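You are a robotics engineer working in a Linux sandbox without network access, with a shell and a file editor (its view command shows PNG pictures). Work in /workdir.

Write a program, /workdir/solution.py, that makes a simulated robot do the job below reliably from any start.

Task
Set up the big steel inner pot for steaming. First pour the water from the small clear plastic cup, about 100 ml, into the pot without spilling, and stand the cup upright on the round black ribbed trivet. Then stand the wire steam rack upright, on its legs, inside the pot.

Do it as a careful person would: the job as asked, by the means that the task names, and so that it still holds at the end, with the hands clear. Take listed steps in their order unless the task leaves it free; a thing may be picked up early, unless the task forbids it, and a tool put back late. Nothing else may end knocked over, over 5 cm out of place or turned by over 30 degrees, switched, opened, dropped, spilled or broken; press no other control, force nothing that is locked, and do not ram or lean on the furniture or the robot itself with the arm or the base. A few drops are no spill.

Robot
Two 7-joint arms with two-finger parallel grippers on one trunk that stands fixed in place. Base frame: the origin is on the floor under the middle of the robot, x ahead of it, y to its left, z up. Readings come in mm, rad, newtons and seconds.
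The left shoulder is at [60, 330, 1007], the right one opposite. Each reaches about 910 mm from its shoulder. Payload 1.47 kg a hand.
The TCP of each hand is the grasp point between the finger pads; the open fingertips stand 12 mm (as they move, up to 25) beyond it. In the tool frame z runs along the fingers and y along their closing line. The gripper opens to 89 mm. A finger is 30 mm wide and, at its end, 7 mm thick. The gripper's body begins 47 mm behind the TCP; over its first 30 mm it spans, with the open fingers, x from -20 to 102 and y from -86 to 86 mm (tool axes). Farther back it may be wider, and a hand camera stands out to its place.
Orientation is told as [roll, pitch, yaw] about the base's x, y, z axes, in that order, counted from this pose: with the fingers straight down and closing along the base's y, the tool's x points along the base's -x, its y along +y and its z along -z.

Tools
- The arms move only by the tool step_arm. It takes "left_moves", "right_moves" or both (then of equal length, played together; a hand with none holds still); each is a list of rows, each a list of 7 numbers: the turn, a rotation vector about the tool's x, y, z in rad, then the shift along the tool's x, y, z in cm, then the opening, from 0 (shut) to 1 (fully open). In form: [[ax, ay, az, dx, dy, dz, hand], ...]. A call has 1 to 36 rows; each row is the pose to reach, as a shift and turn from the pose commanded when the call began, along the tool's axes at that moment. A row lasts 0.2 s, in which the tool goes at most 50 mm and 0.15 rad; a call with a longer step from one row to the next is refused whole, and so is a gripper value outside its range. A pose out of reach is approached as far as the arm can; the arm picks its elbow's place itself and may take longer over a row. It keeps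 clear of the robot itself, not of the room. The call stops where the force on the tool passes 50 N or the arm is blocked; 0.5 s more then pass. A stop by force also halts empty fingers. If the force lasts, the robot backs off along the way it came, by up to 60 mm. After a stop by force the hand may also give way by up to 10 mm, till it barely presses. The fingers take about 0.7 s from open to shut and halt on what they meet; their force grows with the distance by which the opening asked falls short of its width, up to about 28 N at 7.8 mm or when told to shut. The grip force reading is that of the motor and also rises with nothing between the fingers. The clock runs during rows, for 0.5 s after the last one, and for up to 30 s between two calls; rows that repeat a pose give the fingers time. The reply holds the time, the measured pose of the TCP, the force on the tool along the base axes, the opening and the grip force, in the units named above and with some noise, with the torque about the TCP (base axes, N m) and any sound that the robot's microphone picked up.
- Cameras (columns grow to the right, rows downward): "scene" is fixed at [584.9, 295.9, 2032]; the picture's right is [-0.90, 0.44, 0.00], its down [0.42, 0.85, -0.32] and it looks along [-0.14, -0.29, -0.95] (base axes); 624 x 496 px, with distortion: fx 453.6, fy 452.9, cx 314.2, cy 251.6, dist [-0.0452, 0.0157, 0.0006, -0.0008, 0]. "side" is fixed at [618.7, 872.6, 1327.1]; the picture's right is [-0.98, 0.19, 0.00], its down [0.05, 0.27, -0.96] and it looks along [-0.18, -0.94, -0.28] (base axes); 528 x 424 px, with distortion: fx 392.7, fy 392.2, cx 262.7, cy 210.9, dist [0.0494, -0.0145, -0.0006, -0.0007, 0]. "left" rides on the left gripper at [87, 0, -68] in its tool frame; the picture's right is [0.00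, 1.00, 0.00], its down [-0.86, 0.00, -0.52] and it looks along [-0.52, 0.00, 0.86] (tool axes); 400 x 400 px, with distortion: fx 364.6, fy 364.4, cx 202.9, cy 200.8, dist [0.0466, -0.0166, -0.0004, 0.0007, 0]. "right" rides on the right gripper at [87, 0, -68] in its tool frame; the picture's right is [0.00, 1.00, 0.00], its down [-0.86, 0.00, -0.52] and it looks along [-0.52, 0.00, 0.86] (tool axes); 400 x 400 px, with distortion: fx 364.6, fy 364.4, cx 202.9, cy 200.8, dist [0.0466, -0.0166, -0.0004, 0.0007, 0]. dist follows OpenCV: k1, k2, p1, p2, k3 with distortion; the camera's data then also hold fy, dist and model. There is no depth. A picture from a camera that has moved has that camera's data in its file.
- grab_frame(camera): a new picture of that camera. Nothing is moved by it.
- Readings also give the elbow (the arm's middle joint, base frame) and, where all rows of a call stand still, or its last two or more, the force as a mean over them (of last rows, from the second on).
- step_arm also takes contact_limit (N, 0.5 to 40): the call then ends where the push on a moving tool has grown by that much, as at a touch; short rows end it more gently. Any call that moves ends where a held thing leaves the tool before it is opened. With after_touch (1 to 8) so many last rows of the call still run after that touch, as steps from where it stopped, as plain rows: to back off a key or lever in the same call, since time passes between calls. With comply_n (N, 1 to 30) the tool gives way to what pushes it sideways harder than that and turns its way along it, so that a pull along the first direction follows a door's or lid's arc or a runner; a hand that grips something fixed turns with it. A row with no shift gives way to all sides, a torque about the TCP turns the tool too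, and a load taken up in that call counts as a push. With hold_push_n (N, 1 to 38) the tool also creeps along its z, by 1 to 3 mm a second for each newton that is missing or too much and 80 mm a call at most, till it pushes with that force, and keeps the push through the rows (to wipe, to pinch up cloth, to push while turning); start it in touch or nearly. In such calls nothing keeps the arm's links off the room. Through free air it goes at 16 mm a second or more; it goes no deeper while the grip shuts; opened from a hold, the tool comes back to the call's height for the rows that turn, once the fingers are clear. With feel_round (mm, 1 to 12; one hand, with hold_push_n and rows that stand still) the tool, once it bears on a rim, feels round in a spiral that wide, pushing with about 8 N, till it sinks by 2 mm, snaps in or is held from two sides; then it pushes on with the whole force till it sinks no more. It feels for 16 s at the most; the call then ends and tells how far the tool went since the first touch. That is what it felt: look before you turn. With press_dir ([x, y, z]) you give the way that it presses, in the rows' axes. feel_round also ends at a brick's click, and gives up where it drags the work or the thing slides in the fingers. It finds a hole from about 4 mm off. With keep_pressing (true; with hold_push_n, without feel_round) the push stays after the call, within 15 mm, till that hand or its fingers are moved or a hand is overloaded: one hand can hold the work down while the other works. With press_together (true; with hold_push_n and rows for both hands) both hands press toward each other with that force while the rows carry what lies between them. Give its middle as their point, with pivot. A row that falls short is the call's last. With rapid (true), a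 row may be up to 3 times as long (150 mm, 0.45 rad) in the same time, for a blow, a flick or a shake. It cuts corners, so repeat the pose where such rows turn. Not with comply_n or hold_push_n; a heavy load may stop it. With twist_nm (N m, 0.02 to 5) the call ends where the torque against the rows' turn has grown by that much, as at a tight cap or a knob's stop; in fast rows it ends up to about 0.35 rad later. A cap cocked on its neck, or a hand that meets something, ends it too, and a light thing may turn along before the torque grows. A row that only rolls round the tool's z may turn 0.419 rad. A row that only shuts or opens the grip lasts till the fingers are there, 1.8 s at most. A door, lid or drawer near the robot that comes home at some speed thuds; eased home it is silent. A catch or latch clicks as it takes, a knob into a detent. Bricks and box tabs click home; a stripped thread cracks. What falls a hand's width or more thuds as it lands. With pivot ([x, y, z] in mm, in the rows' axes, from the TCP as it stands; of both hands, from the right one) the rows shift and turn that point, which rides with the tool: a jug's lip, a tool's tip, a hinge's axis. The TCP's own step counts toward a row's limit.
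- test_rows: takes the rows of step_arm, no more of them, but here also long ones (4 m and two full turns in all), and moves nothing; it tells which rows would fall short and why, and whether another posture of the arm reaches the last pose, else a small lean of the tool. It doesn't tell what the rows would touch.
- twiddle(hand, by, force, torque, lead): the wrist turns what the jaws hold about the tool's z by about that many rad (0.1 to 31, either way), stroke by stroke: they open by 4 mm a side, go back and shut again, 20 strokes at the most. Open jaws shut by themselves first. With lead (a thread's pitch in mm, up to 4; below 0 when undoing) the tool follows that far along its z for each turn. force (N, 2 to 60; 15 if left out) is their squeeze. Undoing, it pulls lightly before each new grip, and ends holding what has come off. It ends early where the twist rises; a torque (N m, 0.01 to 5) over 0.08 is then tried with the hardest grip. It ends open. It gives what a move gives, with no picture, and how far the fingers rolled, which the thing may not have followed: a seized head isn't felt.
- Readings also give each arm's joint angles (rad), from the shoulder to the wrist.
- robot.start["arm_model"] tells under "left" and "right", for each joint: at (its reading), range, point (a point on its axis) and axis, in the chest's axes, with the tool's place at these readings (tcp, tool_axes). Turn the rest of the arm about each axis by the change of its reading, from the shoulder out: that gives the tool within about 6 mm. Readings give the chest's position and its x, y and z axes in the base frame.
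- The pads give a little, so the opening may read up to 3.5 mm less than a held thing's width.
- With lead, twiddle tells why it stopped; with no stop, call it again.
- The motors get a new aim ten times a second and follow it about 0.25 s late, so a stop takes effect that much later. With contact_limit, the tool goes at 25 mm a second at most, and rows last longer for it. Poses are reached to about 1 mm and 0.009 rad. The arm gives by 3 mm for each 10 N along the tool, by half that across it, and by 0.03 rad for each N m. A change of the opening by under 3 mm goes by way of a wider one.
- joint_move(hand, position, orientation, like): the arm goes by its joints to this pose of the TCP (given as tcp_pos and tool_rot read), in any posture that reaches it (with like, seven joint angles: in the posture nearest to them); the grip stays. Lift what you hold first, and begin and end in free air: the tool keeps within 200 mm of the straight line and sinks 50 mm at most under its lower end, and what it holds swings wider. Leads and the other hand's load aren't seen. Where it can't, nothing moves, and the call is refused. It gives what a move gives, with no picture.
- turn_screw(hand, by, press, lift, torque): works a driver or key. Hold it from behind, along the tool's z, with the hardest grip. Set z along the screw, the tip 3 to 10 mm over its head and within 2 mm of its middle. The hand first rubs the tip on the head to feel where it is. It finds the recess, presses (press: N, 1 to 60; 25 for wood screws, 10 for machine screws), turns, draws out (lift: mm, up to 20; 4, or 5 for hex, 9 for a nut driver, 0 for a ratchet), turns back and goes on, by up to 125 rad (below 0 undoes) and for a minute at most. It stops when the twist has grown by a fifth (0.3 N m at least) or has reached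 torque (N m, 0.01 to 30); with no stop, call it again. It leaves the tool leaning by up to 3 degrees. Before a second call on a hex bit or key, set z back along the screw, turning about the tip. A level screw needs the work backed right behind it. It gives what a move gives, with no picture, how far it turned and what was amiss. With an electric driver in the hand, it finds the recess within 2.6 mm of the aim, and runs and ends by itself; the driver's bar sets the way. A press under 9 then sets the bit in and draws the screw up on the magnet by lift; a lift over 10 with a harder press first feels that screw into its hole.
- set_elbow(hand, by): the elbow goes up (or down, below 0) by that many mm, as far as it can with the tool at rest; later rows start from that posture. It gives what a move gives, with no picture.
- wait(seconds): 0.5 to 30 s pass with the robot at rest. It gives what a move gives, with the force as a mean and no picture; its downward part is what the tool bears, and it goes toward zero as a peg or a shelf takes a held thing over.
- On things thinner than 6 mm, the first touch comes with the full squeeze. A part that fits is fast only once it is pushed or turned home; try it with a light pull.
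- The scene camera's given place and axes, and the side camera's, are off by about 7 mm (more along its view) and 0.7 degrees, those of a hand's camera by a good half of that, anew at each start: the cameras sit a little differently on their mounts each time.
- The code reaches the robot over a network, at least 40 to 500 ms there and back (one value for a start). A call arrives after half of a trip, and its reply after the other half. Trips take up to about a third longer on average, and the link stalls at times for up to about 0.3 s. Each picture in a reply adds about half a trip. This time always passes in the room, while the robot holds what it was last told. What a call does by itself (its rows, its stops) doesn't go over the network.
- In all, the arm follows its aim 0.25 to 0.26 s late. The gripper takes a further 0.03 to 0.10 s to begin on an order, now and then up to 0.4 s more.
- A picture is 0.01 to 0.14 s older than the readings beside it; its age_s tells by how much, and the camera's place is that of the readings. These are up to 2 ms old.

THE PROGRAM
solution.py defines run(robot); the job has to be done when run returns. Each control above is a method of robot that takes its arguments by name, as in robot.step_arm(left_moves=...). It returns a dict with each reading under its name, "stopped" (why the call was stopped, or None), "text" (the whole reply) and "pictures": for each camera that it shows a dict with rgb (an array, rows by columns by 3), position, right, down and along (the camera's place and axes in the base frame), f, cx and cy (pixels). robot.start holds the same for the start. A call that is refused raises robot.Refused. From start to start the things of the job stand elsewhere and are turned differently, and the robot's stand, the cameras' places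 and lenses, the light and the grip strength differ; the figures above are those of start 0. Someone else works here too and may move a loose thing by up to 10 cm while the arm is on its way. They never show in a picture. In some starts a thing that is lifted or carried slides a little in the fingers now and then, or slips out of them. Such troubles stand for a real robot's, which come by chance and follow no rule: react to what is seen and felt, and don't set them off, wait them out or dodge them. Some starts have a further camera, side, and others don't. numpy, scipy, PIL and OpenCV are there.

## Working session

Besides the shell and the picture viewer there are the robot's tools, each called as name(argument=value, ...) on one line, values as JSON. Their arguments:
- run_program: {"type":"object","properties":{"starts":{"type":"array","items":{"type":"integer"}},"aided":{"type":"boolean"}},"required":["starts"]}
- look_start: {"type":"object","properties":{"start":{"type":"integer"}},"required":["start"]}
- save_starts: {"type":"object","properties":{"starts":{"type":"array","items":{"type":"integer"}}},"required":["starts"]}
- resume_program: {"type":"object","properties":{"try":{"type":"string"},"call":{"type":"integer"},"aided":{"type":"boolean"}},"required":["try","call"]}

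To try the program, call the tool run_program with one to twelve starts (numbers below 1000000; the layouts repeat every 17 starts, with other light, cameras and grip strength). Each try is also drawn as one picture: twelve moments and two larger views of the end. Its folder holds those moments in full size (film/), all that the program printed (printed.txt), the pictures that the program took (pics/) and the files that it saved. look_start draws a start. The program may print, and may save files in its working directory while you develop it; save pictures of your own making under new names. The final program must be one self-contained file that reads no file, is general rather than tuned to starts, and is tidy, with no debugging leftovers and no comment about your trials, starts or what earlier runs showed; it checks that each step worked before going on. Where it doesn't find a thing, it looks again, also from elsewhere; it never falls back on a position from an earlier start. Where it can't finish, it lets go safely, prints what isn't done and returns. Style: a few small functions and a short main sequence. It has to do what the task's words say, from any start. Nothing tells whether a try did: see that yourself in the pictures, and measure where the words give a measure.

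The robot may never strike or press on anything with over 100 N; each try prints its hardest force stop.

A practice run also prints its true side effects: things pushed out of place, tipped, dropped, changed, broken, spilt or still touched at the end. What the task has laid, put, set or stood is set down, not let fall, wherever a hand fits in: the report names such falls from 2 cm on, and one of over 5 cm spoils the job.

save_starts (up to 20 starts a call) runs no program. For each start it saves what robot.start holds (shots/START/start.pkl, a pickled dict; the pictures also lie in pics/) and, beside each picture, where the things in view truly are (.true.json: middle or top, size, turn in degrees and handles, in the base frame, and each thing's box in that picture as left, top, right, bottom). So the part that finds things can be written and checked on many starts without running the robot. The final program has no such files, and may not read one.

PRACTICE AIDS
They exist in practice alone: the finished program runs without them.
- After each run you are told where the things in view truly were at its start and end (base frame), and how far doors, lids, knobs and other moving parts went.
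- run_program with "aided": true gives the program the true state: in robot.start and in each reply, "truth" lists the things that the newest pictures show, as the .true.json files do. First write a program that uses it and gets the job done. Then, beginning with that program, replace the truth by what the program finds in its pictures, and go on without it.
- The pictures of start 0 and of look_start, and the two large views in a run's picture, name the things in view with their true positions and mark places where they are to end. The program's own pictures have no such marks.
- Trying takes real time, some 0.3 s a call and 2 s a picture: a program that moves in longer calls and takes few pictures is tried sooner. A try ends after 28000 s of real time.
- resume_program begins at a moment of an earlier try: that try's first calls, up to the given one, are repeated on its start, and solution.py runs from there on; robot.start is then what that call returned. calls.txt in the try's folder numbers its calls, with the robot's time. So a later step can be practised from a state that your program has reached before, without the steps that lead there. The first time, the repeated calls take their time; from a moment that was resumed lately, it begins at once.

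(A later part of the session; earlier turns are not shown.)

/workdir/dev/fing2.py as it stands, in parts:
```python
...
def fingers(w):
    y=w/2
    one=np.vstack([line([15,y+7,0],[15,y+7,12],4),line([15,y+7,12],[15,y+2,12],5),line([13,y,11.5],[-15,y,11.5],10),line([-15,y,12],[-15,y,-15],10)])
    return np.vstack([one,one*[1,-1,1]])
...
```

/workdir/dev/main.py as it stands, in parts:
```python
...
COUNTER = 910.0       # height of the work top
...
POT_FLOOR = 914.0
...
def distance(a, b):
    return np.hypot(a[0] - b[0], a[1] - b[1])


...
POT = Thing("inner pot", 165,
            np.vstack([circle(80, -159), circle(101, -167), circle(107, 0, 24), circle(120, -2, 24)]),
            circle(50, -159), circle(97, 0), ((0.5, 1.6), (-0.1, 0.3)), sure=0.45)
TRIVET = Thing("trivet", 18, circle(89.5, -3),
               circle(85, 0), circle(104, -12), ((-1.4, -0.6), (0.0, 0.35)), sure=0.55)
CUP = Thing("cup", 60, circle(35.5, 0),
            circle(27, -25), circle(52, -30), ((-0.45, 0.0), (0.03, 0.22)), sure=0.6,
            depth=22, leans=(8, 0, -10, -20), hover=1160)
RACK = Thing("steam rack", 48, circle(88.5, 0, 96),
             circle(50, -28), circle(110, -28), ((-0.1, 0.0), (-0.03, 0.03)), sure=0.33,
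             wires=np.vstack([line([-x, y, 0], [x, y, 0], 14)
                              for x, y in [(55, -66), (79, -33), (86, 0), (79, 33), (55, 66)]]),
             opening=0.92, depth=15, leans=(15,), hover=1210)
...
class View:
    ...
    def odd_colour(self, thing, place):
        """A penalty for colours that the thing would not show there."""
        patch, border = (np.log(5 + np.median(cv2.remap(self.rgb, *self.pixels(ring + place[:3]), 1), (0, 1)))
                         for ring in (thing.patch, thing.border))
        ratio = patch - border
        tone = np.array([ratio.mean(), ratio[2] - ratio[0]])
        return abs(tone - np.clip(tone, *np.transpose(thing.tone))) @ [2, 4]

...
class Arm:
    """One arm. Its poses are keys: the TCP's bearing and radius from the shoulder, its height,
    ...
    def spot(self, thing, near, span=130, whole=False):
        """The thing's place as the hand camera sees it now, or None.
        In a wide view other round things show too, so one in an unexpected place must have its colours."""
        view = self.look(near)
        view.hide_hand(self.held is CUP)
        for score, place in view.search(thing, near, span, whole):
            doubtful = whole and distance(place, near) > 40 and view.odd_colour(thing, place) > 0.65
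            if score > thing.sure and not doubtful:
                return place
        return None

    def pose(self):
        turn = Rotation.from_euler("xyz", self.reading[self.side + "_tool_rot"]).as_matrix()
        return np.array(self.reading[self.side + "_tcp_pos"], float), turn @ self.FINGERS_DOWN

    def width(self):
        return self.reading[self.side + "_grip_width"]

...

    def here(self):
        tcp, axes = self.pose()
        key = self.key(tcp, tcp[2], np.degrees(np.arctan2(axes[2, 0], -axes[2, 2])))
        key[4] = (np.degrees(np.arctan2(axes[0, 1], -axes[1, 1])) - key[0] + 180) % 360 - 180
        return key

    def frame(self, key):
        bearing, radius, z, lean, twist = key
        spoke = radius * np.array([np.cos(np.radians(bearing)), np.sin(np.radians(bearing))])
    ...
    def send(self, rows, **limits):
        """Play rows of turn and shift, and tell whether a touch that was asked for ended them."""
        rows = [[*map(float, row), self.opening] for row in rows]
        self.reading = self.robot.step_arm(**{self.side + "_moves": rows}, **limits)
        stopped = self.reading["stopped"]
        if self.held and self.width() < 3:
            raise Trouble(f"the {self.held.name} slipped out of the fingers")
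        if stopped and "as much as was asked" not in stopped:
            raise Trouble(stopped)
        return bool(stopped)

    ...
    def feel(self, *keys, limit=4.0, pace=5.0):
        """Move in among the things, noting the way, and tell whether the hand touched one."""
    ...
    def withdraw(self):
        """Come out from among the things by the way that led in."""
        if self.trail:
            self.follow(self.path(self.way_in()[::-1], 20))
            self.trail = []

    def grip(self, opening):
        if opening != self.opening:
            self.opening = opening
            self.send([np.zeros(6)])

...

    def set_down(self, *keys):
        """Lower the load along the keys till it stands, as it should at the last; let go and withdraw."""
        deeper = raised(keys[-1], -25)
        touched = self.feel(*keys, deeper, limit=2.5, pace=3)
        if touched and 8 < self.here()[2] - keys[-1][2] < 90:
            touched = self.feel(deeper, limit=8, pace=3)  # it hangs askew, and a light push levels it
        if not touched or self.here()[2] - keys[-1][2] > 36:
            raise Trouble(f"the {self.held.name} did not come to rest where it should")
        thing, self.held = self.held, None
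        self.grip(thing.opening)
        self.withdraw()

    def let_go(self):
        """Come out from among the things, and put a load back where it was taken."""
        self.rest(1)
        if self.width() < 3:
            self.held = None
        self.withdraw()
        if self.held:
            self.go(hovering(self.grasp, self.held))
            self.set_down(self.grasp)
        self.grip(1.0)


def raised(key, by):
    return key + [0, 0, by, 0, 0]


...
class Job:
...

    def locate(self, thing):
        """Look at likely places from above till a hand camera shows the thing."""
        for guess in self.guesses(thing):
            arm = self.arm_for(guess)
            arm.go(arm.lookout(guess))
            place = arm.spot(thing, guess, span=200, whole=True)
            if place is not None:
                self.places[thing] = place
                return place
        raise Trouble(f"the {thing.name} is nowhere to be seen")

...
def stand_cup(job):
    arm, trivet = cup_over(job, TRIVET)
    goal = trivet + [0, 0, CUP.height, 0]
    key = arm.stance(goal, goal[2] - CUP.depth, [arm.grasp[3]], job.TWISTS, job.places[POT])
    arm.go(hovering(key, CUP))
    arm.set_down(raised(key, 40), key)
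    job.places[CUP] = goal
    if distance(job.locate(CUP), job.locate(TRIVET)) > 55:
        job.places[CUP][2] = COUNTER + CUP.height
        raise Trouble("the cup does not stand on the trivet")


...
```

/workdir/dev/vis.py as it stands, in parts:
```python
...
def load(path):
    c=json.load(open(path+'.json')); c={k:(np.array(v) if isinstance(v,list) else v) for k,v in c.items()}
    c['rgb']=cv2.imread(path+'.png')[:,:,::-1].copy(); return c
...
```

View /workdir/runs/018_start17010/film.png

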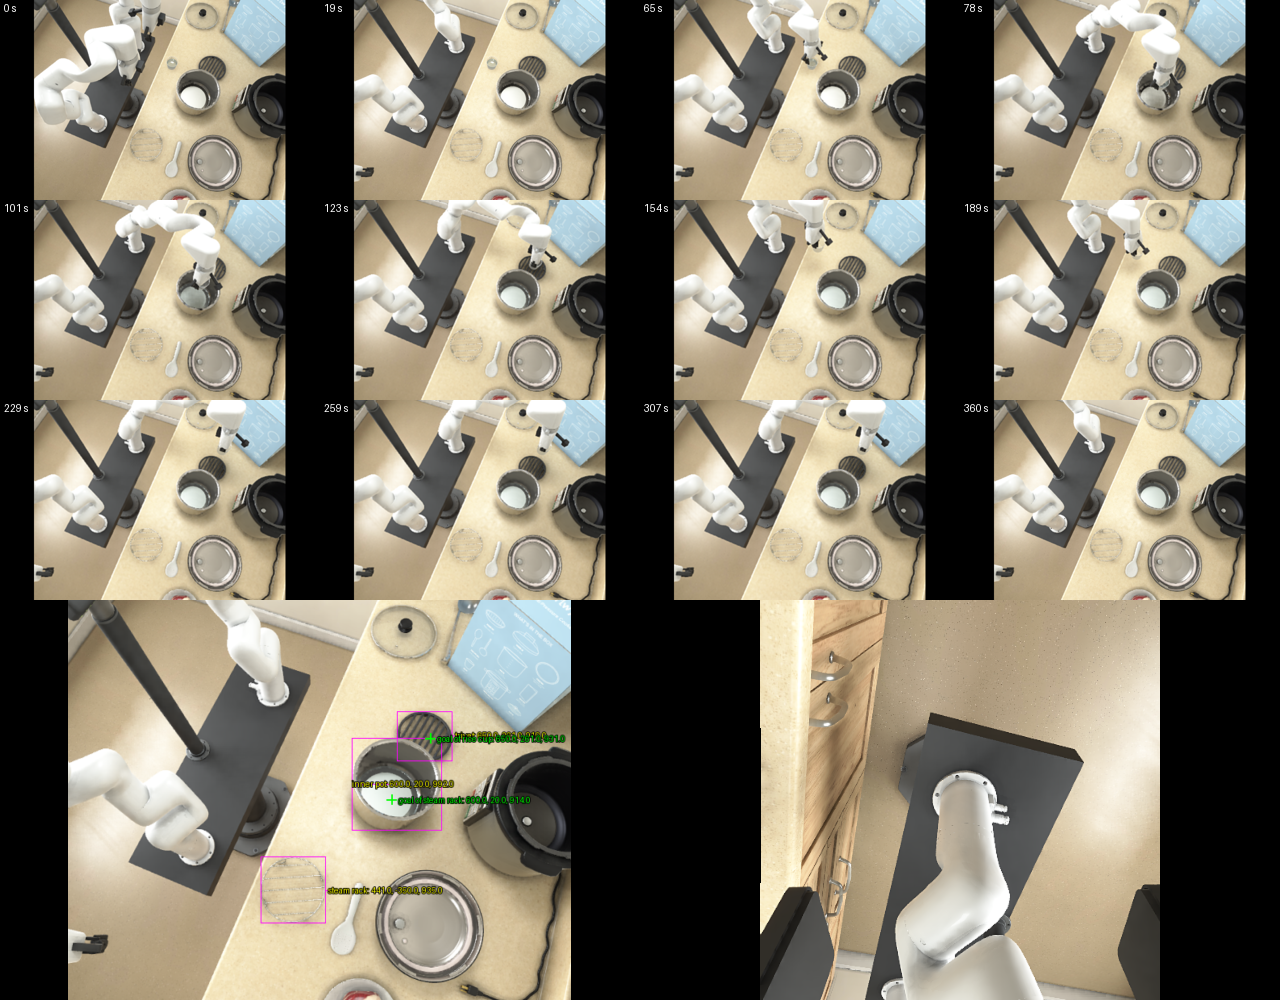

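```bash
cd /workdir; cat > dev/probe.py <<'E'


def run(robot):
    s=robot.start
    print('\n'.join(l for l in s['text'].split('\n') if not l.startswith(('left_f','left_g','chest','right_f','right_g'))))
    a=Arm.__new__(Arm); a.reading=s; a.side='right'; a.shoulder=np.array([60,-330,1007.]); print(a.here().round(1))
E
cat dev/main.py dev/probe.py > solution.py
```

```text
(no output)
```

resume_program(try="018_start17008", call=2)

```text
start 17008: the program ran to its end; ended at 8 s after 0 calls; force stops 0; side effects: none; picture: runs/021_start17008/film.png
truly, at the start (base frame, mm): rice cup middle [56.0, 665.0, 940.0], turned -19.0 degrees; inner pot middle [481.0, 509.0, 992.0], turned -45.0 degrees; trivet middle [354.0, 726.0, 919.0], turned -134.0 degrees; steam rack middle [590.0, 167.0, 935.0], turned 57.0 degrees; inner pot top [481.0, 509.0, 914.0], turned -45.0 degrees; glass lid middle [-64.0, 856.0, 935.0], turned -45.0 degrees
truly, at the end (base frame, mm): rice cup middle [56.0, 665.0, 940.0], turned -19.0 degrees; inner pot middle [481.0, 509.0, 992.0], turned -45.0 degrees; trivet middle [354.0, 726.0, 919.0], turned -134.0 degrees; steam rack middle [590.0, 167.0, 935.0], turned 57.0 degrees; inner pot top [481.0, 509.0, 914.0], turned -45.0 degrees
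time_s: 7.6
left_tcp_pos: [133.4, 600.9, 1298.2]
left_tool_rot: [-0.005, 0.0, -1.832]
left_joint angles: [-0.939, -0.351, -0.218, 1.36, -0.093, 2.124, 0.115]
left_elbow: [21.6, 293.7, 1301.3]
right_tcp_pos: [332.2, -329.2, 1258.3]
right_tool_rot: [-0.003, 0.07, 1.296]
right_joint angles: [2.347, -1.101, -0.4, 1.401, -0.841, 2.73, -3.061]
right_elbow: [244.5, -486.4, 1183.4]
right hand out of reach, approached as far as the arm can: row 13 (row 13: the arm would meet the robot's body; short by 3.0 mm and 0.105 rad)
right joints allow a turn about the tool's z of: [6.283, 0.0]
[ 2.0000e-01  2.7220e+02  1.2583e+03  4.0000e+00 -1.0590e+02]
```

```bash
cd /workdir; cp dev/main.py solution.py
```

```text
(no output)
```

```bash
cd /workdir/dev; python3 - <<'E'
import pickle,glob
from main import *
rows=[]
for n in range(40):
    s=pickle.load(open(f'/workdir/shots/{n}/start.pkl','rb'))
    for side in('left','right'):
        a=Arm.__new__(Arm); a.reading=s; a.side=side; a.shoulder=np.add(s["arm_model"][side]["point"][0], s["chest position"])
        k=a.here(); j=np.degrees(s[side+'_joint angles'][6])*np.sign(a.shoulder[1])
        rows.append((n,side[0],k.round().astype(int).tolist(),round(j)))
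print(s['arm_model']['left']['range'],s['arm_model']['right']['range'])
print('max |twist - j7|',max(abs((r[2][4]-r[3]+180)%360-180) for r in rows))
for r in rows:
    if abs(r[2][4])>160 or abs(r[2][4]-r[3])>20: print(r)
K=np.array([r[2] for r in rows]); print(K.min(0),K.max(0))
E
```

```text
[[-3.05433, 3.05433], [-2.02458, 2.05949], [-3.05433, 3.05433], [-0.05236, 3.15905], [-3.05433, 3.05433], [-1.65806, 3.10669], [-3.05433, 3.05433]] [[-3.05433, 3.05433], [-2.02458, 2.05949], [-3.05433, 3.05433], [-0.05236, 3.15905], [-3.05433, 3.05433], [-1.65806, 3.10669], [-3.05433, 3.05433]]
max |twist - j7| 24
(19, 'l', [15, 206, 1283, 0, 165], 141)
(36, 'l', [19, 274, 1283, 0, 161], 148)
[ -47  153 1283    0 -155] [  89  459 1332    0  165]
```

```bash
cd /workdir/dev; cp main.py main_v18.py; python3 - <<'E'
s=open('main.py').read()
def rep(a,b,n=1):
    global s
    assert s.count(a)==n,(a,s.count(a))
    s=s.replace(a,b)
rep('''    def here(self):
        tcp, axes = self.pose()
        key = self.key(tcp, tcp[2], np.degrees(np.arctan2(axes[2, 0], -axes[2, 2])))
        key[4] = (np.degrees(np.arctan2(axes[0, 1], -axes[1, 1])) - key[0] + 180) % 360 - 180
        return key
''','''    def here(self):
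        """The present key, with the twist counted the way that the wrist is wound."""
        tcp, axes = self.pose()
        key = self.key(tcp, tcp[2], np.degrees(np.arctan2(axes[2, 0], -axes[2, 2])))
        wrist = self.outward * np.degrees(self.reading[self.side + "_joint angles"][-1])
        key[4] = wrist + (np.degrees(np.arctan2(axes[0, 1], -axes[1, 1])) - key[0] - wrist + 180) % 360 - 180
        return key
''')
rep('''    def set_down(self, *keys):
        """Lower the load along the keys till it stands, as it should at the last; let go and withdraw."""
''','''    def set_down(self, *keys, slack=55):
        """Lower the load along the keys till it stands, then let go and withdraw.
        It should stand at the last key, or up to slack mm sooner if it has slid in the fingers."""
''')
rep("keys[-1][2] > 36:","keys[-1][2] > slack:")
rep('''        if self.width() < 3:
            self.held = None
        self.withdraw()
''','''        if self.held and self.width() < 3:
            self.held = None
            self.grip(0.2)  # frees a wire or a rim that the fingers may have shut on
        self.withdraw()
''')
rep("self.set_down(self.grasp)","self.set_down(self.grasp, slack=120)")
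rep('''    def locate(self, thing):
''','''    def resting(self, thing, place):
        """The place at the height of the thing standing there: on the trivet, in the pot or on the counter."""
        floor = COUNTER
        for base, level in (TRIVET, COUNTER + TRIVET.height), (POT, POT_FLOOR):
            if thing in (CUP, RACK) and distance(place, self.places[base]) < 75:
                floor = level
        return np.r_[place[:2], floor + thing.height, place[3]]

    def locate(self, thing):
''')
rep('''            place = arm.spot(thing, guess, span=200, whole=True)
            if place is not None:
                self.places[thing] = place
                return place
''','''            place = arm.spot(thing, self.resting(thing, guess), span=200, whole=True)
            if place is not None:
                self.places[thing] = self.resting(thing, place)
                return self.places[thing]
''')
rep('''        job.places[CUP][2] = COUNTER + CUP.height
''','')
open('main.py','w').write(s)
E
cat > fault3.py <<'E'


# the cup leaves the fingers just over the trivet, and the fingers shut again
_sd=Arm.set_down; _once=[1]
def _z(self,*keys,**kw):
    if self.held is CUP and _once[0]:
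        _once[0]=0
        self.feel(*keys[:-1],raised(keys[-1],DROP),limit=2.5,pace=3)
        h,self.held=self.held,None
        self.grip(0.95)
        if SIDE:
            self.send([[0,0,0,0,0,-(40-DROP)/10]]); self.send([[0,0,0,0,SIDE/10,0]])
        self.grip(0.0); self.held=h
        print('FAULT width',self.width())
        return _sd(self,keys[-1],**kw)
    return _sd(self,*keys,**kw)
Arm.set_down=_z
_r2=run
def run(robot):
    global DROP,SIDE
    DROP,SIDE=(40,0) if robot.start['left_tcp_pos'][0]%1<0.5 else (38,12)
    print('FAULT',DROP,SIDE)
    _r2(robot)
E
cat main.py tail.py fault3.py > ../solution.py
```

```text
(no output)
```

run_program(starts=[17008,17010,17003,17005], aided=true)

```text
start 17008: the program ran to its end; ended at 314 s after 115 calls; force stops 0; side effects: none; picture: runs/022_start17008/film.png
truly, at the start (base frame, mm): rice cup middle [56.0, 665.0, 940.0], turned -19.0 degrees; inner pot middle [481.0, 509.0, 992.0], turned -45.0 degrees; trivet middle [354.0, 726.0, 919.0], turned -134.0 degrees; steam rack middle [590.0, 167.0, 935.0], turned 57.0 degrees; inner pot top [481.0, 509.0, 914.0], turned -45.0 degrees; glass lid middle [-64.0, 856.0, 935.0], turned -45.0 degrees
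truly, at the end (base frame, mm): rice cup middle [354.0, 727.0, 958.0], turned -57.0 degrees; inner pot middle [481.0, 509.0, 992.0], turned -45.0 degrees; trivet middle [354.0, 726.0, 919.0], turned -134.0 degrees; steam rack middle [480.0, 509.0, 939.0], turned 23.0 degrees; inner pot top [481.0, 509.0, 914.0], turned -45.0 degrees
truly, parts that move: plus key slides from 0 (shut) to 2 (open) mm: -0 at the start, -0 to -0 on the way, -0 at the end; minus key slides from 0 (shut) to 2 (open) mm: -0 at the start, -0 to -0 on the way, -0 at the end; steam key slides from 0 (shut) to 2 (open) mm: -0 at the start, -0 to -0 on the way, -0 at the end; meat key slides from 0 (shut) to 2 (open) mm: -0 at the start, -0 to -0 on the way, -0 at the end; rice key slides from 0 (shut) to 2 (open) mm: -0 at the start, -0 to -0 on the way, -0 at the end; warm key slides from 0 (shut) to 2 (open) mm: -0 at the start, -0 to -0 on the way, -0 at the end; slow key slides from 0 (shut) to 2 (open) mm: -0 at the start, -0 to -0 on the way, -0 at the end; sear key slides from 0 (shut) to 2 (open) mm: -0 at the start, -0 to -0 on the way, -0 at the end

start 17010: the program ran to its end; ended at 281 s after 92 calls; force stops 0; side effects: none; picture: runs/022_start17010/film.png
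truly, at the start (base frame, mm): rice cup middle [396.0, 182.0, 940.0], turned -159.0 degrees; inner pot middle [600.0, 20.0, 992.0], turned -90.0 degrees; trivet middle [650.0, 261.0, 919.0], turned 80.0 degrees; steam rack middle [441.0, -350.0, 935.0], turned -155.0 degrees; inner pot top [600.0, 20.0, 914.0], turned -90.0 degrees
truly, at the end (base frame, mm): rice cup middle [649.0, 262.0, 958.0], turned 149.0 degrees; inner pot middle [600.0, 20.0, 992.0], turned -90.0 degrees; trivet middle [650.0, 261.0, 919.0], turned 80.0 degrees; steam rack middle [599.0, 23.0, 939.0], turned -147.0 degrees; inner pot top [600.0, 20.0, 914.0], turned -90.0 degrees
truly, parts that move: plus key slides from 0 (shut) to 2 (open) mm: -0 at the start, -0 to -0 on the way, -0 at the end; minus key slides from 0 (shut) to 2 (open) mm: -0 at the start, -0 to -0 on the way, -0 at the end; meat key slides from 0 (shut) to 2 (open) mm: -0 at the start, -0 to -0 on the way, -0 at the end; steam key slides from 0 (shut) to 2 (open) mm: -0 at the start, -0 to -0 on the way, -0 at the end; box near outer flap turns from 0 (shut) to 150 (open) degrees: 6.4 at the start, 6.4 to 6.4 on the way, 6.4 at the end; rice key slides from 0 (shut) to 2 (open) mm: -0 at the start, -0 to -0 on the way, -0 at the end; top drawer unit drawer slides from 0 (shut) to 475 (open) mm: 0 at the start, 0 to 0 on the way, 0 at the end; second drawer unit drawer slides from 0 (shut) to 475 (open) mm: 0 at the start, 0 to 0 on the way, 0 at the end

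start 17003: the program ran to its end; ended at 311 s after 94 calls; force stops 0; side effects: none; picture: runs/022_start17003/film.png
truly, at the start (base frame, mm): rice cup middle [402.0, 402.0, 940.0], turned -160.0 degrees; inner pot middle [600.0, -30.0, 992.0], turned -90.0 degrees; trivet middle [588.0, 210.0, 919.0], turned 86.0 degrees; steam rack middle [443.0, -466.0, 935.0], turned -156.0 degrees; inner pot top [600.0, -30.0, 914.0], turned -90.0 degrees
truly, at the end (base frame, mm): rice cup middle [587.0, 209.0, 958.0], turned 171.0 degrees; inner pot middle [600.0, -30.0, 992.0], turned -90.0 degrees; trivet middle [588.0, 210.0, 919.0], turned 86.0 degrees; steam rack middle [598.0, -32.0, 939.0], turned -151.0 degrees; inner pot top [600.0, -30.0, 914.0], turned -90.0 degrees
truly, parts that move: plus key slides from 0 (shut) to 2 (open) mm: -0 at the start, -0 to -0 on the way, -0 at the end; minus key slides from 0 (shut) to 2 (open) mm: -0 at the start, -0 to -0 on the way, -0 at the end; steam key slides from 0 (shut) to 2 (open) mm: -0 at the start, -0 to -0 on the way, -0 at the end; box near outer flap turns from 0 (shut) to 150 (open) degrees: 6.4 at the start, 6.4 to 6.4 on the way, 6.4 at the end; meat key slides from 0 (shut) to 2 (open) mm: -0 at the start, -0 to -0 on the way, -0 at the end; rice key slides from 0 (shut) to 2 (open) mm: -0 at the start, -0 to -0 on the way, -0 at the end; warm key slides from 0 (shut) to 2 (open) mm: -0 at the start, -0 to -0 on the way, -0 at the end; slow key slides from 0 (shut) to 2 (open) mm: -0 at the start, -0 to -0 on the way, -0 at the end

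start 17005: the program ran to its end; ended at 630 s after 287 calls; force stops 0; side effects: rice cup tipped; picture: runs/022_start17005/film.png
truly, at the start (base frame, mm): rice cup middle [498.0, 352.0, 940.0], turned 83.0 degrees; inner pot middle [594.0, -65.0, 992.0], turned -176.0 degrees; trivet middle [620.0, 190.0, 919.0], turned -90.0 degrees; steam rack middle [422.0, -411.0, 935.0], turned 107.0 degrees; inner pot top [594.0, -65.0, 914.0], turned -176.0 degrees
truly, at the end (base frame, mm): rice cup middle [691.0, 194.0, 960.0], turned 85.0 degrees; inner pot middle [594.0, -65.0, 992.0], turned -176.0 degrees; trivet middle [620.0, 190.0, 919.0], turned -90.0 degrees; steam rack middle [422.0, -411.0, 935.0], turned 107.0 degrees; inner pot top [594.0, -65.0, 914.0], turned -176.0 degrees
truly, parts that move: plus key slides from 0 (shut) to 2 (open) mm: -0 at the start, -0 to -0 on the way, -0 at the end; minus key slides from 0 (shut) to 2 (open) mm: -0 at the start, -0 to -0 on the way, -0 at the end; steam key slides from 0 (shut) to 2 (open) mm: -0 at the start, -0 to -0 on the way, -0 at the end; box near outer flap turns from 0 (shut) to 150 (open) degrees: 6.4 at the start, 6.4 to 6.4 on the way, 6.4 at the end; top drawer unit drawer slides from 0 (shut) to 475 (open) mm: 0 at the start, 0 to 0 on the way, 0 at the end; second drawer unit drawer slides from 0 (shut) to 475 (open) mm: 0 at the start, 0 to 0 on the way, 0 at the end; meat key slides from 0 (shut) to 2 (open) mm: -0 at the start, -0 to -0 on the way, -0 at the end; rice key slides from 0 (shut) to 2 (open) mm: -0 at the start, -0 to -0 on the way, -0 at the end
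```

```bash
cd /workdir; cp dev/main.py solution.py; head -3 runs/022_start17008/printed.txt | cut -c1-100; for s in 17008 17010 17003 17005; do echo == $s; grep -E "FAULT|Trouble|^l.*stopped|Not done|see cup.* 988 " runs/022_start$s/printed.txt | cut -c1-110; done
```

```text
FAULT 40 0
l 4.3 n 18 [  75  280 1300    0    0]  w 88.9  
r 13.7 n 40 [ -75  280 1300    0    0]  w 88.6  
== 17008
FAULT 40 0
FAULT width 0.2
l 175.4 n 26 [ 53 493 941   8   0] off [-0.   0.7 71.9  0.3 -0.1] w 0.2 stopped in row 3 (left hand): the forc
Trouble: the cup slipped out of the fingers
  see cup 200 0.82/0.13 [327 749 988   0] moved 36 ERR [-1.8 -0.5] odd 0.76
  see cup 130 0.87/0.49 [328 749 988   0] moved 1 ERR [-0.7 -0.8] 
  see cup 130 0.84/0.28 [331 749 988   0] moved 2 ERR [ 1.7 -0.9] 
l 231.9 n 75 [ 53 492 941   8   0] off [-0.1  0.3 27.8  0.1 -0. ] w 69.4 stopped in row 17 (left hand): the fo
  see cup 200 0.86/0.13 [352 726 988   0] moved 1 ERR [-2.1 -0.6] odd 0.73
l 302.6 n 99 [ 23 457 922  15   0] off [-0.   0.3 25.2  0.2 -0.2] w 69.5 stopped in row 25 (left hand): the fo
== 17010
FAULT 40 0
FAULT width 0.0
l 125.8 n 26 [ -7 593 941   8   0] off [-0.1  1.9 71.8  0.3 -0.3] w 0.0 stopped in row 3 (left hand): the forc
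Trouble: the cup slipped out of the fingers
  see cup 200 0.86/0.26 [660 291 988   0] moved 31 ERR [-3.5  1.9] odd 0.62
  see cup 130 0.89/0.45 [662 291 988   0] moved 2 ERR [-1.4  2.2] 
  see cup 130 0.83/0.28 [663 291 988   0] moved 1 ERR [0.4 2. ] 
l 182.2 n 75 [ -7 593 941   8   0] off [ 0.   1.  24.7 -0.1  0.2] w 68.6 stopped in row 18 (left hand): the fo
  see cup 200 0.84/0.05 [646 263 988   0] moved 3 ERR [-3.1  1.5] odd 0.33
== 17003
FAULT 40 0
FAULT width 0.1
l 140.0 n 24 [-13 540 941   8   0] off [-0.   1.3 63.1  0.3 -0.1] w 0.1 stopped in row 3 (left hand): the forc
Trouble: the cup slipped out of the fingers
  see cup 200 0.81/0.25 [583 194 988   0] moved 15 ERR [-2.6 -0.9] odd 0.25
  see cup 130 0.90/0.42 [585 194 988   0] moved 1 ERR [-1.2 -1.1] 
  see cup 130 0.84/0.38 [586 194 988   0] moved 1 ERR [-0.2 -0.7] 
l 214.9 n 75 [-13 540 941   8   0] off [ 0.1  0.7 23.9 -0.1  0.2] w 69.2 stopped in row 19 (left hand): the fo
  see cup 200 0.78/0.11 [585 208 988   0] moved 1 ERR [-2.3 -0.8] odd 0.28
== 17005
FAULT 38 12
FAULT width 0.0
l 141.2 n 25 [-14 577 941   8   0] off [ 0.  -0.1 12.8 -0.1 -0. ] w 0.0 stopped in row 22 (left hand): the for
Trouble: the cup slipped out of the fingers
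  see cup 200 0.09/0.07 [591  39 988   0] moved 155 ERR [-100.2 -154.6] odd 0.38
Trouble: the cup is nowhere to be seen
  see cup 200 0.07/0.06 [591  39 988   0] moved 155 ERR [ -99.9 -154.6] odd 0.46
Trouble: the cup is nowhere to be seen
  see cup 200 0.06/0.06 [591  40 988   0] moved 155 ERR [-100.1 -154.4] odd 0.37
Trouble: the cup is nowhere to be seen
  see cup 200 0.07/0.06 [687 202 988   0] moved 68 ERR [-4.1  8.1] odd 0.00
Trouble: the cup is nowhere to be seen
Not done: stand the cup on the trivet; stand the steam rack in the pot
```

```bash
cd /workdir/dev; python3 - <<'E'
s=open('main.py').read()
def rep(a,b,n=1):
    global s
    assert s.count(a)==n,(a,s.count(a))
    s=s.replace(a,b)
rep("view.odd_colour(thing, place) > 0.65","view.odd_colour(thing, place) > 1.2 * score")
rep('''        for base, level in (TRIVET, COUNTER + TRIVET.height), (POT, POT_FLOOR):
            if thing in (CUP, RACK) and distance(place, self.places[base]) < 75:
                floor = level
''','''        if thing is CUP and distance(place, self.places[TRIVET]) < 75:
            floor += TRIVET.height
        if thing is RACK and distance(place, self.places[POT]) < 75:
            floor = POT_FLOOR
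''')
open('main.py','w').write(s)
E
awk 'length>120' main.py; cp main.py ../solution.py; md5sum ../solution.py
```

```text
6f8e7e270329baa6b4dad7db1f2931f9  ../solution.py
```

run_program(starts=[17012,17013,17014,17015,17016,34000,34001,34002,34003,34004,34005,34006])

```text
start 17012: the program ran to its end; ended at 244 s after 66 calls; force stops 0; side effects: none; picture: runs/023_start17012/film.png
truly, at the start (base frame, mm): rice cup middle [400.0, 35.0, 940.0], turned -44.0 degrees; inner pot middle [600.0, -80.0, 992.0], turned -90.0 degrees; trivet middle [666.0, 160.0, 919.0], turned 178.0 degrees; steam rack middle [453.0, -488.0, 935.0], turned 98.0 degrees; inner pot top [600.0, -80.0, 914.0], turned -90.0 degrees
truly, at the end (base frame, mm): rice cup middle [665.0, 162.0, 958.0], turned 2.0 degrees; inner pot middle [600.0, -80.0, 992.0], turned -90.0 degrees; trivet middle [666.0, 160.0, 919.0], turned 178.0 degrees; steam rack middle [603.0, -79.0, 939.0], turned -155.0 degrees; inner pot top [600.0, -80.0, 914.0], turned -90.0 degrees
truly, parts that move: plus key slides from 0 (shut) to 2 (open) mm: -0 at the start, -0 to -0 on the way, -0 at the end; minus key slides from 0 (shut) to 2 (open) mm: -0 at the start, -0 to -0 on the way, -0 at the end; steam key slides from 0 (shut) to 2 (open) mm: -0 at the start, -0 to -0 on the way, -0 at the end; meat key slides from 0 (shut) to 2 (open) mm: -0 at the start, -0 to -0 on the way, -0 at the end; rice key slides from 0 (shut) to 2 (open) mm: -0 at the start, -0 to -0 on the way, -0 at the end; top drawer unit drawer slides from 0 (shut) to 475 (open) mm: 0 at the start, 0 to 0 on the way, 0 at the end; sear key slides from 0 (shut) to 2 (open) mm: -0 at the start, -0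 to -0 on the way, -0 at the end; slow key slides from 0 (shut) to 2 (open) mm: -0 at the start, -0 to -0 on the way, -0 at the end

start 17013: the program ran to its end; ended at 228 s after 65 calls; force stops 0; side effects: none; picture: runs/023_start17013/film.png
truly, at the start (base frame, mm): rice cup middle [484.0, 323.0, 940.0], turned 137.0 degrees; inner pot middle [650.0, -30.0, 992.0], turned -90.0 degrees; trivet middle [670.0, 240.0, 919.0], turned -90.0 degrees; steam rack middle [501.0, -386.0, 935.0], turned -163.0 degrees; inner pot top [650.0, -30.0, 914.0], turned -90.0 degrees
truly, at the end (base frame, mm): rice cup middle [669.0, 240.0, 958.0], turned 128.0 degrees; inner pot middle [650.0, -30.0, 992.0], turned -90.0 degrees; trivet middle [670.0, 240.0, 919.0], turned -90.0 degrees; steam rack middle [650.0, -29.0, 939.0], turned -153.0 degrees; inner pot top [650.0, -30.0, 914.0], turned -90.0 degrees
truly, parts that move: plus key slides from 0 (shut) to 2 (open) mm: -0 at the start, -0 to -0 on the way, -0 at the end; minus key slides from 0 (shut) to 2 (open) mm: -0 at the start, -0 to -0 on the way, -0 at the end; top drawer unit drawer slides from 0 (shut) to 475 (open) mm: 0 at the start, 0 to 0 on the way, 0 at the end; second drawer unit drawer slides from 0 (shut) to 475 (open) mm: 0 at the start, 0 to 0 on the way, 0 at the end; steam key slides from 0 (shut) to 2 (open) mm: -0 at the start, -0 to -0 on the way, -0 at the end; meat key slides from 0 (shut) to 2 (open) mm: -0 at the start, -0 to -0 on the way, -0 at the end; rice key slides from 0 (shut) to 2 (open) mm: -0 at the start, -0 to -0 on the way, -0 at the end; warm key slides from 0 (shut) to 2 (open) mm: -0 at the start, -0 to -0 on the way, -0 at the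 end

start 17014: the program ran to its end; ended at 232 s after 65 calls; force stops 0; side effects: none; picture: runs/023_start17014/film.png
truly, at the start (base frame, mm): rice cup middle [443.0, 59.0, 940.0], turned -138.0 degrees; inner pot middle [650.0, -30.0, 992.0], turned -90.0 degrees; trivet middle [670.0, 218.0, 919.0], turned -90.0 degrees; steam rack middle [504.0, -374.0, 935.0], turned -80.0 degrees; inner pot top [650.0, -30.0, 914.0], turned -90.0 degrees
truly, at the end (base frame, mm): rice cup middle [673.0, 217.0, 958.0], turned -89.0 degrees; inner pot middle [650.0, -30.0, 992.0], turned -90.0 degrees; trivet middle [670.0, 218.0, 919.0], turned -90.0 degrees; steam rack middle [652.0, -30.0, 939.0], turned 27.0 degrees; inner pot top [650.0, -30.0, 914.0], turned -90.0 degrees
truly, parts that move: plus key slides from 0 (shut) to 2 (open) mm: -0 at the start, -0 to -0 on the way, -0 at the end; minus key slides from 0 (shut) to 2 (open) mm: -0 at the start, -0 to -0 on the way, -0 at the end; steam key slides from 0 (shut) to 2 (open) mm: -0 at the start, -0 to -0 on the way, -0 at the end; box near outer flap turns from 0 (shut) to 150 (open) degrees: 6.4 at the start, 6.4 to 6.4 on the way, 6.4 at the end; top drawer unit drawer slides from 0 (shut) to 475 (open) mm: 0 at the start, 0 to 0 on the way, 0 at the end; rice key slides from 0 (shut) to 2 (open) mm: -0 at the start, -0 to -0 on the way, -0 at the end; meat key slides from 0 (shut) to 2 (open) mm: -0 at the start, -0 to -0 on the way, -0 at the end; sear key slides from 0 (shut) to 2 (open) mm: -0 at the start, -0 to -0 on the way, -0 at the end

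start 17015: the program ran to its end; ended at 247 s after 66 calls; force stops 0; side effects: none; picture: runs/023_start17015/film.png
truly, at the start (base frame, mm): rice cup middle [418.0, 424.0, 940.0], turned 173.0 degrees; inner pot middle [658.0, -29.0, 992.0], turned -178.0 degrees; trivet middle [648.0, 227.0, 919.0], turned 2.0 degrees; steam rack middle [454.0, -313.0, 935.0], turned -179.0 degrees; inner pot top [658.0, -29.0, 914.0], turned -178.0 degrees
truly, at the end (base frame, mm): rice cup middle [646.0, 224.0, 958.0], turned 143.0 degrees; inner pot middle [658.0, -29.0, 992.0], turned -178.0 degrees; trivet middle [648.0, 227.0, 919.0], turned 2.0 degrees; steam rack middle [658.0, -30.0, 939.0], turned -153.0 degrees; inner pot top [658.0, -29.0, 914.0], turned -178.0 degrees
truly, parts that move: plus key slides from 0 (shut) to 2 (open) mm: -0 at the start, -0 to -0 on the way, -0 at the end; minus key slides from 0 (shut) to 2 (open) mm: -0 at the start, -0 to -0 on the way, -0 at the end; steam key slides from 0 (shut) to 2 (open) mm: -0 at the start, -0 to -0 on the way, -0 at the end; box near outer flap turns from 0 (shut) to 150 (open) degrees: 6.4 at the start, 6.4 to 6.4 on the way, 6.4 at the end; meat key slides from 0 (shut) to 2 (open) mm: -0 at the start, -0 to -0 on the way, -0 at the end; rice key slides from 0 (shut) to 2 (open) mm: -0 at the start, -0 to -0 on the way, -0 at the end; warm key slides from 0 (shut) to 2 (open) mm: -0 at the start, -0 to -0 on the way, -0 at the end; slow key slides from 0 (shut) to 2 (open) mm: -0 at the start, -0 to -0 on the way, -0 at the end

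start 17016: the program ran to its end; ended at 275 s after 80 calls; force stops 0; side effects: none; picture: runs/023_start17016/film.png
truly, at the start (base frame, mm): rice cup middle [413.0, 269.0, 940.0], turned 143.0 degrees; inner pot middle [650.0, -30.0, 992.0], turned -90.0 degrees; trivet middle [740.0, 226.0, 919.0], turned 8.0 degrees; steam rack middle [509.0, -333.0, 935.0], turned -173.0 degrees; inner pot top [650.0, -30.0, 914.0], turned -90.0 degrees
truly, at the end (base frame, mm): rice cup middle [740.0, 227.0, 958.0], turned 144.0 degrees; inner pot middle [650.0, -30.0, 992.0], turned -90.0 degrees; trivet middle [740.0, 226.0, 919.0], turned 8.0 degrees; steam rack middle [649.0, -32.0, 939.0], turned -153.0 degrees; inner pot top [650.0, -30.0, 914.0], turned -90.0 degrees
truly, parts that move: plus key slides from 0 (shut) to 2 (open) mm: -0 at the start, -0 to -0 on the way, -0 at the end; minus key slides from 0 (shut) to 2 (open) mm: -0 at the start, -0 to -0 on the way, -0 at the end; steam key slides from 0 (shut) to 2 (open) mm: -0 at the start, -0 to -0 on the way, -0 at the end; box near outer flap turns from 0 (shut) to 150 (open) degrees: 6.4 at the start, 6.4 to 6.4 on the way, 6.4 at the end; rice key slides from 0 (shut) to 2 (open) mm: -0 at the start, -0 to -0 on the way, -0 at the end; meat key slides from 0 (shut) to 2 (open) mm: -0 at the start, -0 to -0 on the way, -0 at the end; warm key slides from 0 (shut) to 2 (open) mm: -0 at the start, -0 to -0 on the way, -0 at the end; slow key slides from 0 (shut) to 2 (open) mm: -0 at the start, -0 to -0 on the way, -0 at the end
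Trouble: the steam rack was moved, or something is in the way

start 34000: the program ran to its end; ended at 224 s after 65 calls; force stops 0; side effects: none; picture: runs/023_start34000/film.png
truly, at the start (base frame, mm): rice cup middle [446.0, 200.0, 940.0], turned 62.0 degrees; inner pot middle [650.0, 20.0, 992.0], turned -90.0 degrees; trivet middle [670.0, 290.0, 919.0], turned -90.0 degrees; steam rack middle [465.0, -321.0, 935.0], turned 127.0 degrees; inner pot top [650.0, 20.0, 914.0], turned -90.0 degrees
truly, at the end (base frame, mm): rice cup middle [670.0, 291.0, 958.0], turned 76.0 degrees; inner pot middle [650.0, 20.0, 992.0], turned -90.0 degrees; trivet middle [670.0, 290.0, 919.0], turned -90.0 degrees; steam rack middle [650.0, 18.0, 939.0], turned -150.0 degrees; inner pot top [650.0, 20.0, 914.0], turned -90.0 degrees
truly, parts that move: plus key slides from 0 (shut) to 2 (open) mm: -0 at the start, -0 to -0 on the way, -0 at the end; minus key slides from 0 (shut) to 2 (open) mm: -0 at the start, -0 to -0 on the way, -0 at the end; top drawer unit drawer slides from 0 (shut) to 475 (open) mm: 0 at the start, 0 to 0 on the way, 0 at the end; second drawer unit drawer slides from 0 (shut) to 475 (open) mm: 0 at the start, 0 to 0 on the way, 0 at the end; steam key slides from 0 (shut) to 2 (open) mm: -0 at the start, -0 to -0 on the way, -0 at the end; meat key slides from 0 (shut) to 2 (open) mm: -0 at the start, -0 to -0 on the way, -0 at the end; rice key slides from 0 (shut) to 2 (open) mm: -0 at the start, -0 to -0 on the way, -0 at the end; warm key slides from 0 (shut) to 2 (open) mm: -0 at the start, -0 to -0 on the way, -0 at the end

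start 34001: the program ran to its end; ended at 278 s after 82 calls; force stops 0; side effects: none; picture: runs/023_start34001/film.png
truly, at the start (base frame, mm): rice cup middle [471.0, 254.0, 940.0], turned -81.0 degrees; inner pot middle [719.0, 9.0, 992.0], turned 89.0 degrees; trivet middle [670.0, 240.0, 919.0], turned -90.0 degrees; steam rack middle [514.0, -428.0, 935.0], turned 175.0 degrees; inner pot top [719.0, 9.0, 914.0], turned 89.0 degrees
truly, at the end (base frame, mm): rice cup middle [670.0, 241.0, 958.0], turned -79.0 degrees; inner pot middle [719.0, 9.0, 992.0], turned 89.0 degrees; trivet middle [670.0, 240.0, 919.0], turned -90.0 degrees; steam rack middle [721.0, 11.0, 939.0], turned -153.0 degrees; inner pot top [719.0, 9.0, 914.0], turned 89.0 degrees
truly, parts that move: minus key slides from 0 (shut) to 2 (open) mm: -0 at the start, -0 to -0 on the way, -0 at the end; plus key slides from 0 (shut) to 2 (open) mm: -0 at the start, -0 to -0 on the way, -0 at the end; rice key slides from 0 (shut) to 2 (open) mm: -0 at the start, -0 to -0 on the way, -0 at the end; meat key slides from 0 (shut) to 2 (open) mm: -0 at the start, -0 to -0 on the way, -0 at the end; steam key slides from 0 (shut) to 2 (open) mm: -0 at the start, -0 to -0 on the way, -0 at the end; box near outer flap turns from 0 (shut) to 150 (open) degrees: 6.4 at the start, 6.4 to 6.4 on the way, 6.4 at the end; top drawer unit drawer slides from 0 (shut) to 475 (open) mm: 0 at the start, 0 to 0 on the way, 0 at the end; second drawer unit drawer slides from 0 (shut) to 475 (open) mm: 0 at the start, 0 to 0 on the way, 0 at the end
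Trouble: the steam rack was moved, or something is in the way

start 34002: the program ran to its end; ended at 210 s after 63 calls; force stops 0; side effects: none; picture: runs/023_start34002/film.png
truly, at the start (base frame, mm): rice cup middle [367.0, 370.0, 940.0], turned 26.0 degrees; inner pot middle [481.0, 509.0, 992.0], turned -45.0 degrees; trivet middle [304.0, 714.0, 919.0], turned -45.0 degrees; steam rack middle [593.0, 169.0, 935.0], turned -100.0 degrees; inner pot top [481.0, 509.0, 914.0], turned -45.0 degrees
truly, at the end (base frame, mm): rice cup middle [304.0, 714.0, 958.0], turned 176.0 degrees; inner pot middle [481.0, 509.0, 992.0], turned -45.0 degrees; trivet middle [304.0, 714.0, 919.0], turned -45.0 degrees; steam rack middle [481.0, 508.0, 939.0], turned 23.0 degrees; inner pot top [481.0, 509.0, 914.0], turned -45.0 degrees
truly, parts that move: plus key slides from 0 (shut) to 2 (open) mm: -0 at the start, -0 to -0 on the way, -0 at the end; minus key slides from 0 (shut) to 2 (open) mm: -0 at the start, -0 to -0 on the way, -0 at the end; steam key slides from 0 (shut) to 2 (open) mm: -0 at the start, -0 to -0 on the way, -0 at the end; meat key slides from 0 (shut) to 2 (open) mm: -0 at the start, -0 to -0 on the way, -0 at the end; rice key slides from 0 (shut) to 2 (open) mm: -0 at the start, -0 to -0 on the way, -0 at the end; warm key slides from 0 (shut) to 2 (open) mm: -0 at the start, -0 to -0 on the way, -0 at the end; slow key slides from 0 (shut) to 2 (open) mm: -0 at the start, -0 to -0 on the way, -0 at the end; sear key slides from 0 (shut) to 2 (open) mm: -0 at the start, -0 to -0 on the way, -0 at the end

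start 34003: the program ran to its end; ended at 226 s after 65 calls; force stops 0; side effects: none; picture: runs/023_start34003/film.png
truly, at the start (base frame, mm): rice cup middle [402.0, 402.0, 940.0], turned -160.0 degrees; inner pot middle [600.0, -30.0, 992.0], turned -90.0 degrees; trivet middle [588.0, 210.0, 919.0], turned 86.0 degrees; steam rack middle [443.0, -466.0, 935.0], turned -156.0 degrees; inner pot top [600.0, -30.0, 914.0], turned -90.0 degrees
truly, at the end (base frame, mm): rice cup middle [588.0, 209.0, 958.0], turned 174.0 degrees; inner pot middle [600.0, -30.0, 992.0], turned -90.0 degrees; trivet middle [588.0, 210.0, 919.0], turned 86.0 degrees; steam rack middle [600.0, -28.0, 939.0], turned -151.0 degrees; inner pot top [600.0, -30.0, 914.0], turned -90.0 degrees
truly, parts that move: plus key slides from 0 (shut) to 2 (open) mm: -0 at the start, -0 to -0 on the way, -0 at the end; minus key slides from 0 (shut) to 2 (open) mm: -0 at the start, -0 to -0 on the way, -0 at the end; steam key slides from 0 (shut) to 2 (open) mm: -0 at the start, -0 to -0 on the way, -0 at the end; meat key slides from 0 (shut) to 2 (open) mm: -0 at the start, -0 to -0 on the way, -0 at the end; box near outer flap turns from 0 (shut) to 150 (open) degrees: 6.4 at the start, 6.4 to 6.4 on the way, 6.4 at the end; top drawer unit drawer slides from 0 (shut) to 475 (open) mm: 0 at the start, 0 to 0 on the way, 0 at the end; rice key slides from 0 (shut) to 2 (open) mm: -0 at the start, -0 to -0 on the way, -0 at the end; warm key slides from 0 (shut) to 2 (open) mm: -0 at the start, -0 to -0 on the way, -0 at the end

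start 34004: the program ran to its end; ended at 224 s after 65 calls; force stops 0; side effects: none; picture: runs/023_start34004/film.png
truly, at the start (base frame, mm): rice cup middle [458.0, 311.0, 940.0], turned -145.0 degrees; inner pot middle [600.0, -30.0, 992.0], turned -90.0 degrees; trivet middle [643.0, 218.0, 919.0], turned 109.0 degrees; steam rack middle [439.0, -425.0, 935.0], turned 132.0 degrees; inner pot top [600.0, -30.0, 914.0], turned -90.0 degrees
truly, at the end (base frame, mm): rice cup middle [644.0, 218.0, 958.0], turned -154.0 degrees; inner pot middle [600.0, -30.0, 992.0], turned -90.0 degrees; trivet middle [643.0, 218.0, 919.0], turned 109.0 degrees; steam rack middle [601.0, -31.0, 939.0], turned -151.0 degrees; inner pot top [600.0, -30.0, 914.0], turned -90.0 degrees
truly, parts that move: plus key slides from 0 (shut) to 2 (open) mm: -0 at the start, -0 to -0 on the way, -0 at the end; minus key slides from 0 (shut) to 2 (open) mm: -0 at the start, -0 to -0 on the way, -0 at the end; steam key slides from 0 (shut) to 2 (open) mm: -0 at the start, -0 to -0 on the way, -0 at the end; meat key slides from 0 (shut) to 2 (open) mm: -0 at the start, -0 to -0 on the way, -0 at the end; warm key slides from 0 (shut) to 2 (open) mm: -0 at the start, -0 to -0 on the way, -0 at the end; rice key slides from 0 (shut) to 2 (open) mm: -0 at the start, -0 to -0 on the way, -0 at the end; box near outer flap turns from 0 (shut) to 150 (open) degrees: 6.4 at the start, 6.4 to 6.4 on the way, 6.4 at the end; sear key slides from 0 (shut) to 2 (open) mm: -0 at the start, -0 to -0 on the way, -0 at the end

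start 34005: the program ran to its end; ended at 269 s after 85 calls; force stops 0; side effects: none; picture: runs/023_start34005/film.png
truly, at the start (base frame, mm): rice cup middle [498.0, 352.0, 940.0], turned 83.0 degrees; inner pot middle [594.0, -65.0, 992.0], turned -176.0 degrees; trivet middle [620.0, 190.0, 919.0], turned -90.0 degrees; steam rack middle [422.0, -411.0, 935.0], turned 107.0 degrees; inner pot top [594.0, -65.0, 914.0], turned -176.0 degrees
truly, at the end (base frame, mm): rice cup middle [621.0, 191.0, 958.0], turned 64.0 degrees; inner pot middle [594.0, -65.0, 992.0], turned -176.0 degrees; trivet middle [620.0, 190.0, 919.0], turned -90.0 degrees; steam rack middle [593.0, -61.0, 939.0], turned -153.0 degrees; inner pot top [594.0, -65.0, 914.0], turned -176.0 degrees
truly, parts that move: plus key slides from 0 (shut) to 2 (open) mm: -0 at the start, -0 to -0 on the way, -0 at the end; minus key slides from 0 (shut) to 2 (open) mm: -0 at the start, -0 to -0 on the way, -0 at the end; steam key slides from 0 (shut) to 2 (open) mm: -0 at the start, -0 to -0 on the way, -0 at the end; meat key slides from 0 (shut) to 2 (open) mm: -0 at the start, -0 to -0 on the way, -0 at the end; box near outer flap turns from 0 (shut) to 150 (open) degrees: 6.4 at the start, 6.4 to 6.4 on the way, 6.4 at the end; box front inner flap turns from 0 (shut) to 150 (open) degrees: -0 at the start, -0 to -0 on the way, -0 at the end; top drawer unit drawer slides from 0 (shut) to 475 (open) mm: 0 at the start, 0 to 0 on the way, 0 at the end; second drawer unit drawer slides from 0 (shut) to 475 (open) mm: 0 at the start, 0 to 0 on the way, 0 at the end
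Trouble: the steam rack slipped out of the fingers

start 34006: the program ran to its end; ended at 333 s after 108 calls; force stops 0; side effects: none; picture: runs/023_start34006/film.png
truly, at the start (base frame, mm): rice cup middle [314.0, -40.0, 940.0], turned 57.0 degrees; inner pot middle [545.0, -53.0, 992.0], turned -90.0 degrees; trivet middle [606.0, 188.0, 919.0], turned 94.0 degrees; steam rack middle [336.0, -426.0, 935.0], turned -148.0 degrees; inner pot top [545.0, -53.0, 914.0], turned -90.0 degrees
truly, at the end (base frame, mm): rice cup middle [607.0, 193.0, 958.0], turned 99.0 degrees; inner pot middle [545.0, -53.0, 992.0], turned -90.0 degrees; trivet middle [606.0, 188.0, 919.0], turned 94.0 degrees; steam rack middle [547.0, -53.0, 939.0], turned -150.0 degrees; inner pot top [545.0, -53.0, 914.0], turned -90.0 degrees; glass lid middle [360.0, 550.0, 935.0], turned -90.0 degrees
truly, parts that move: plus key slides from 0 (shut) to 2 (open) mm: -0 at the start, -0 to -0 on the way, -0 at the end; minus key slides from 0 (shut) to 2 (open) mm: -0 at the start, -0 to -0 on the way, -0 at the end; steam key slides from 0 (shut) to 2 (open) mm: -0 at the start, -0 to -0 on the way, -0 at the end; meat key slides from 0 (shut) to 2 (open) mm: -0 at the start, -0 to -0 on the way, -0 at the end; rice key slides from 0 (shut) to 2 (open) mm: -0 at the start, -0 to -0 on the way, -0 at the end; warm key slides from 0 (shut) to 2 (open) mm: -0 at the start, -0 to -0 on the way, -0 at the end; slow key slides from 0 (shut) to 2 (open) mm: -0 at the start, -0 to -0 on the way, -0 at the end; sear key slides from 0 (shut) to 2 (open) mm: -0 at the start, -0 to -0 on the way, -0 at the end
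Trouble: the steam rack was moved, or something is in the way
Trouble: the steam rack has slid to the fingertips
```

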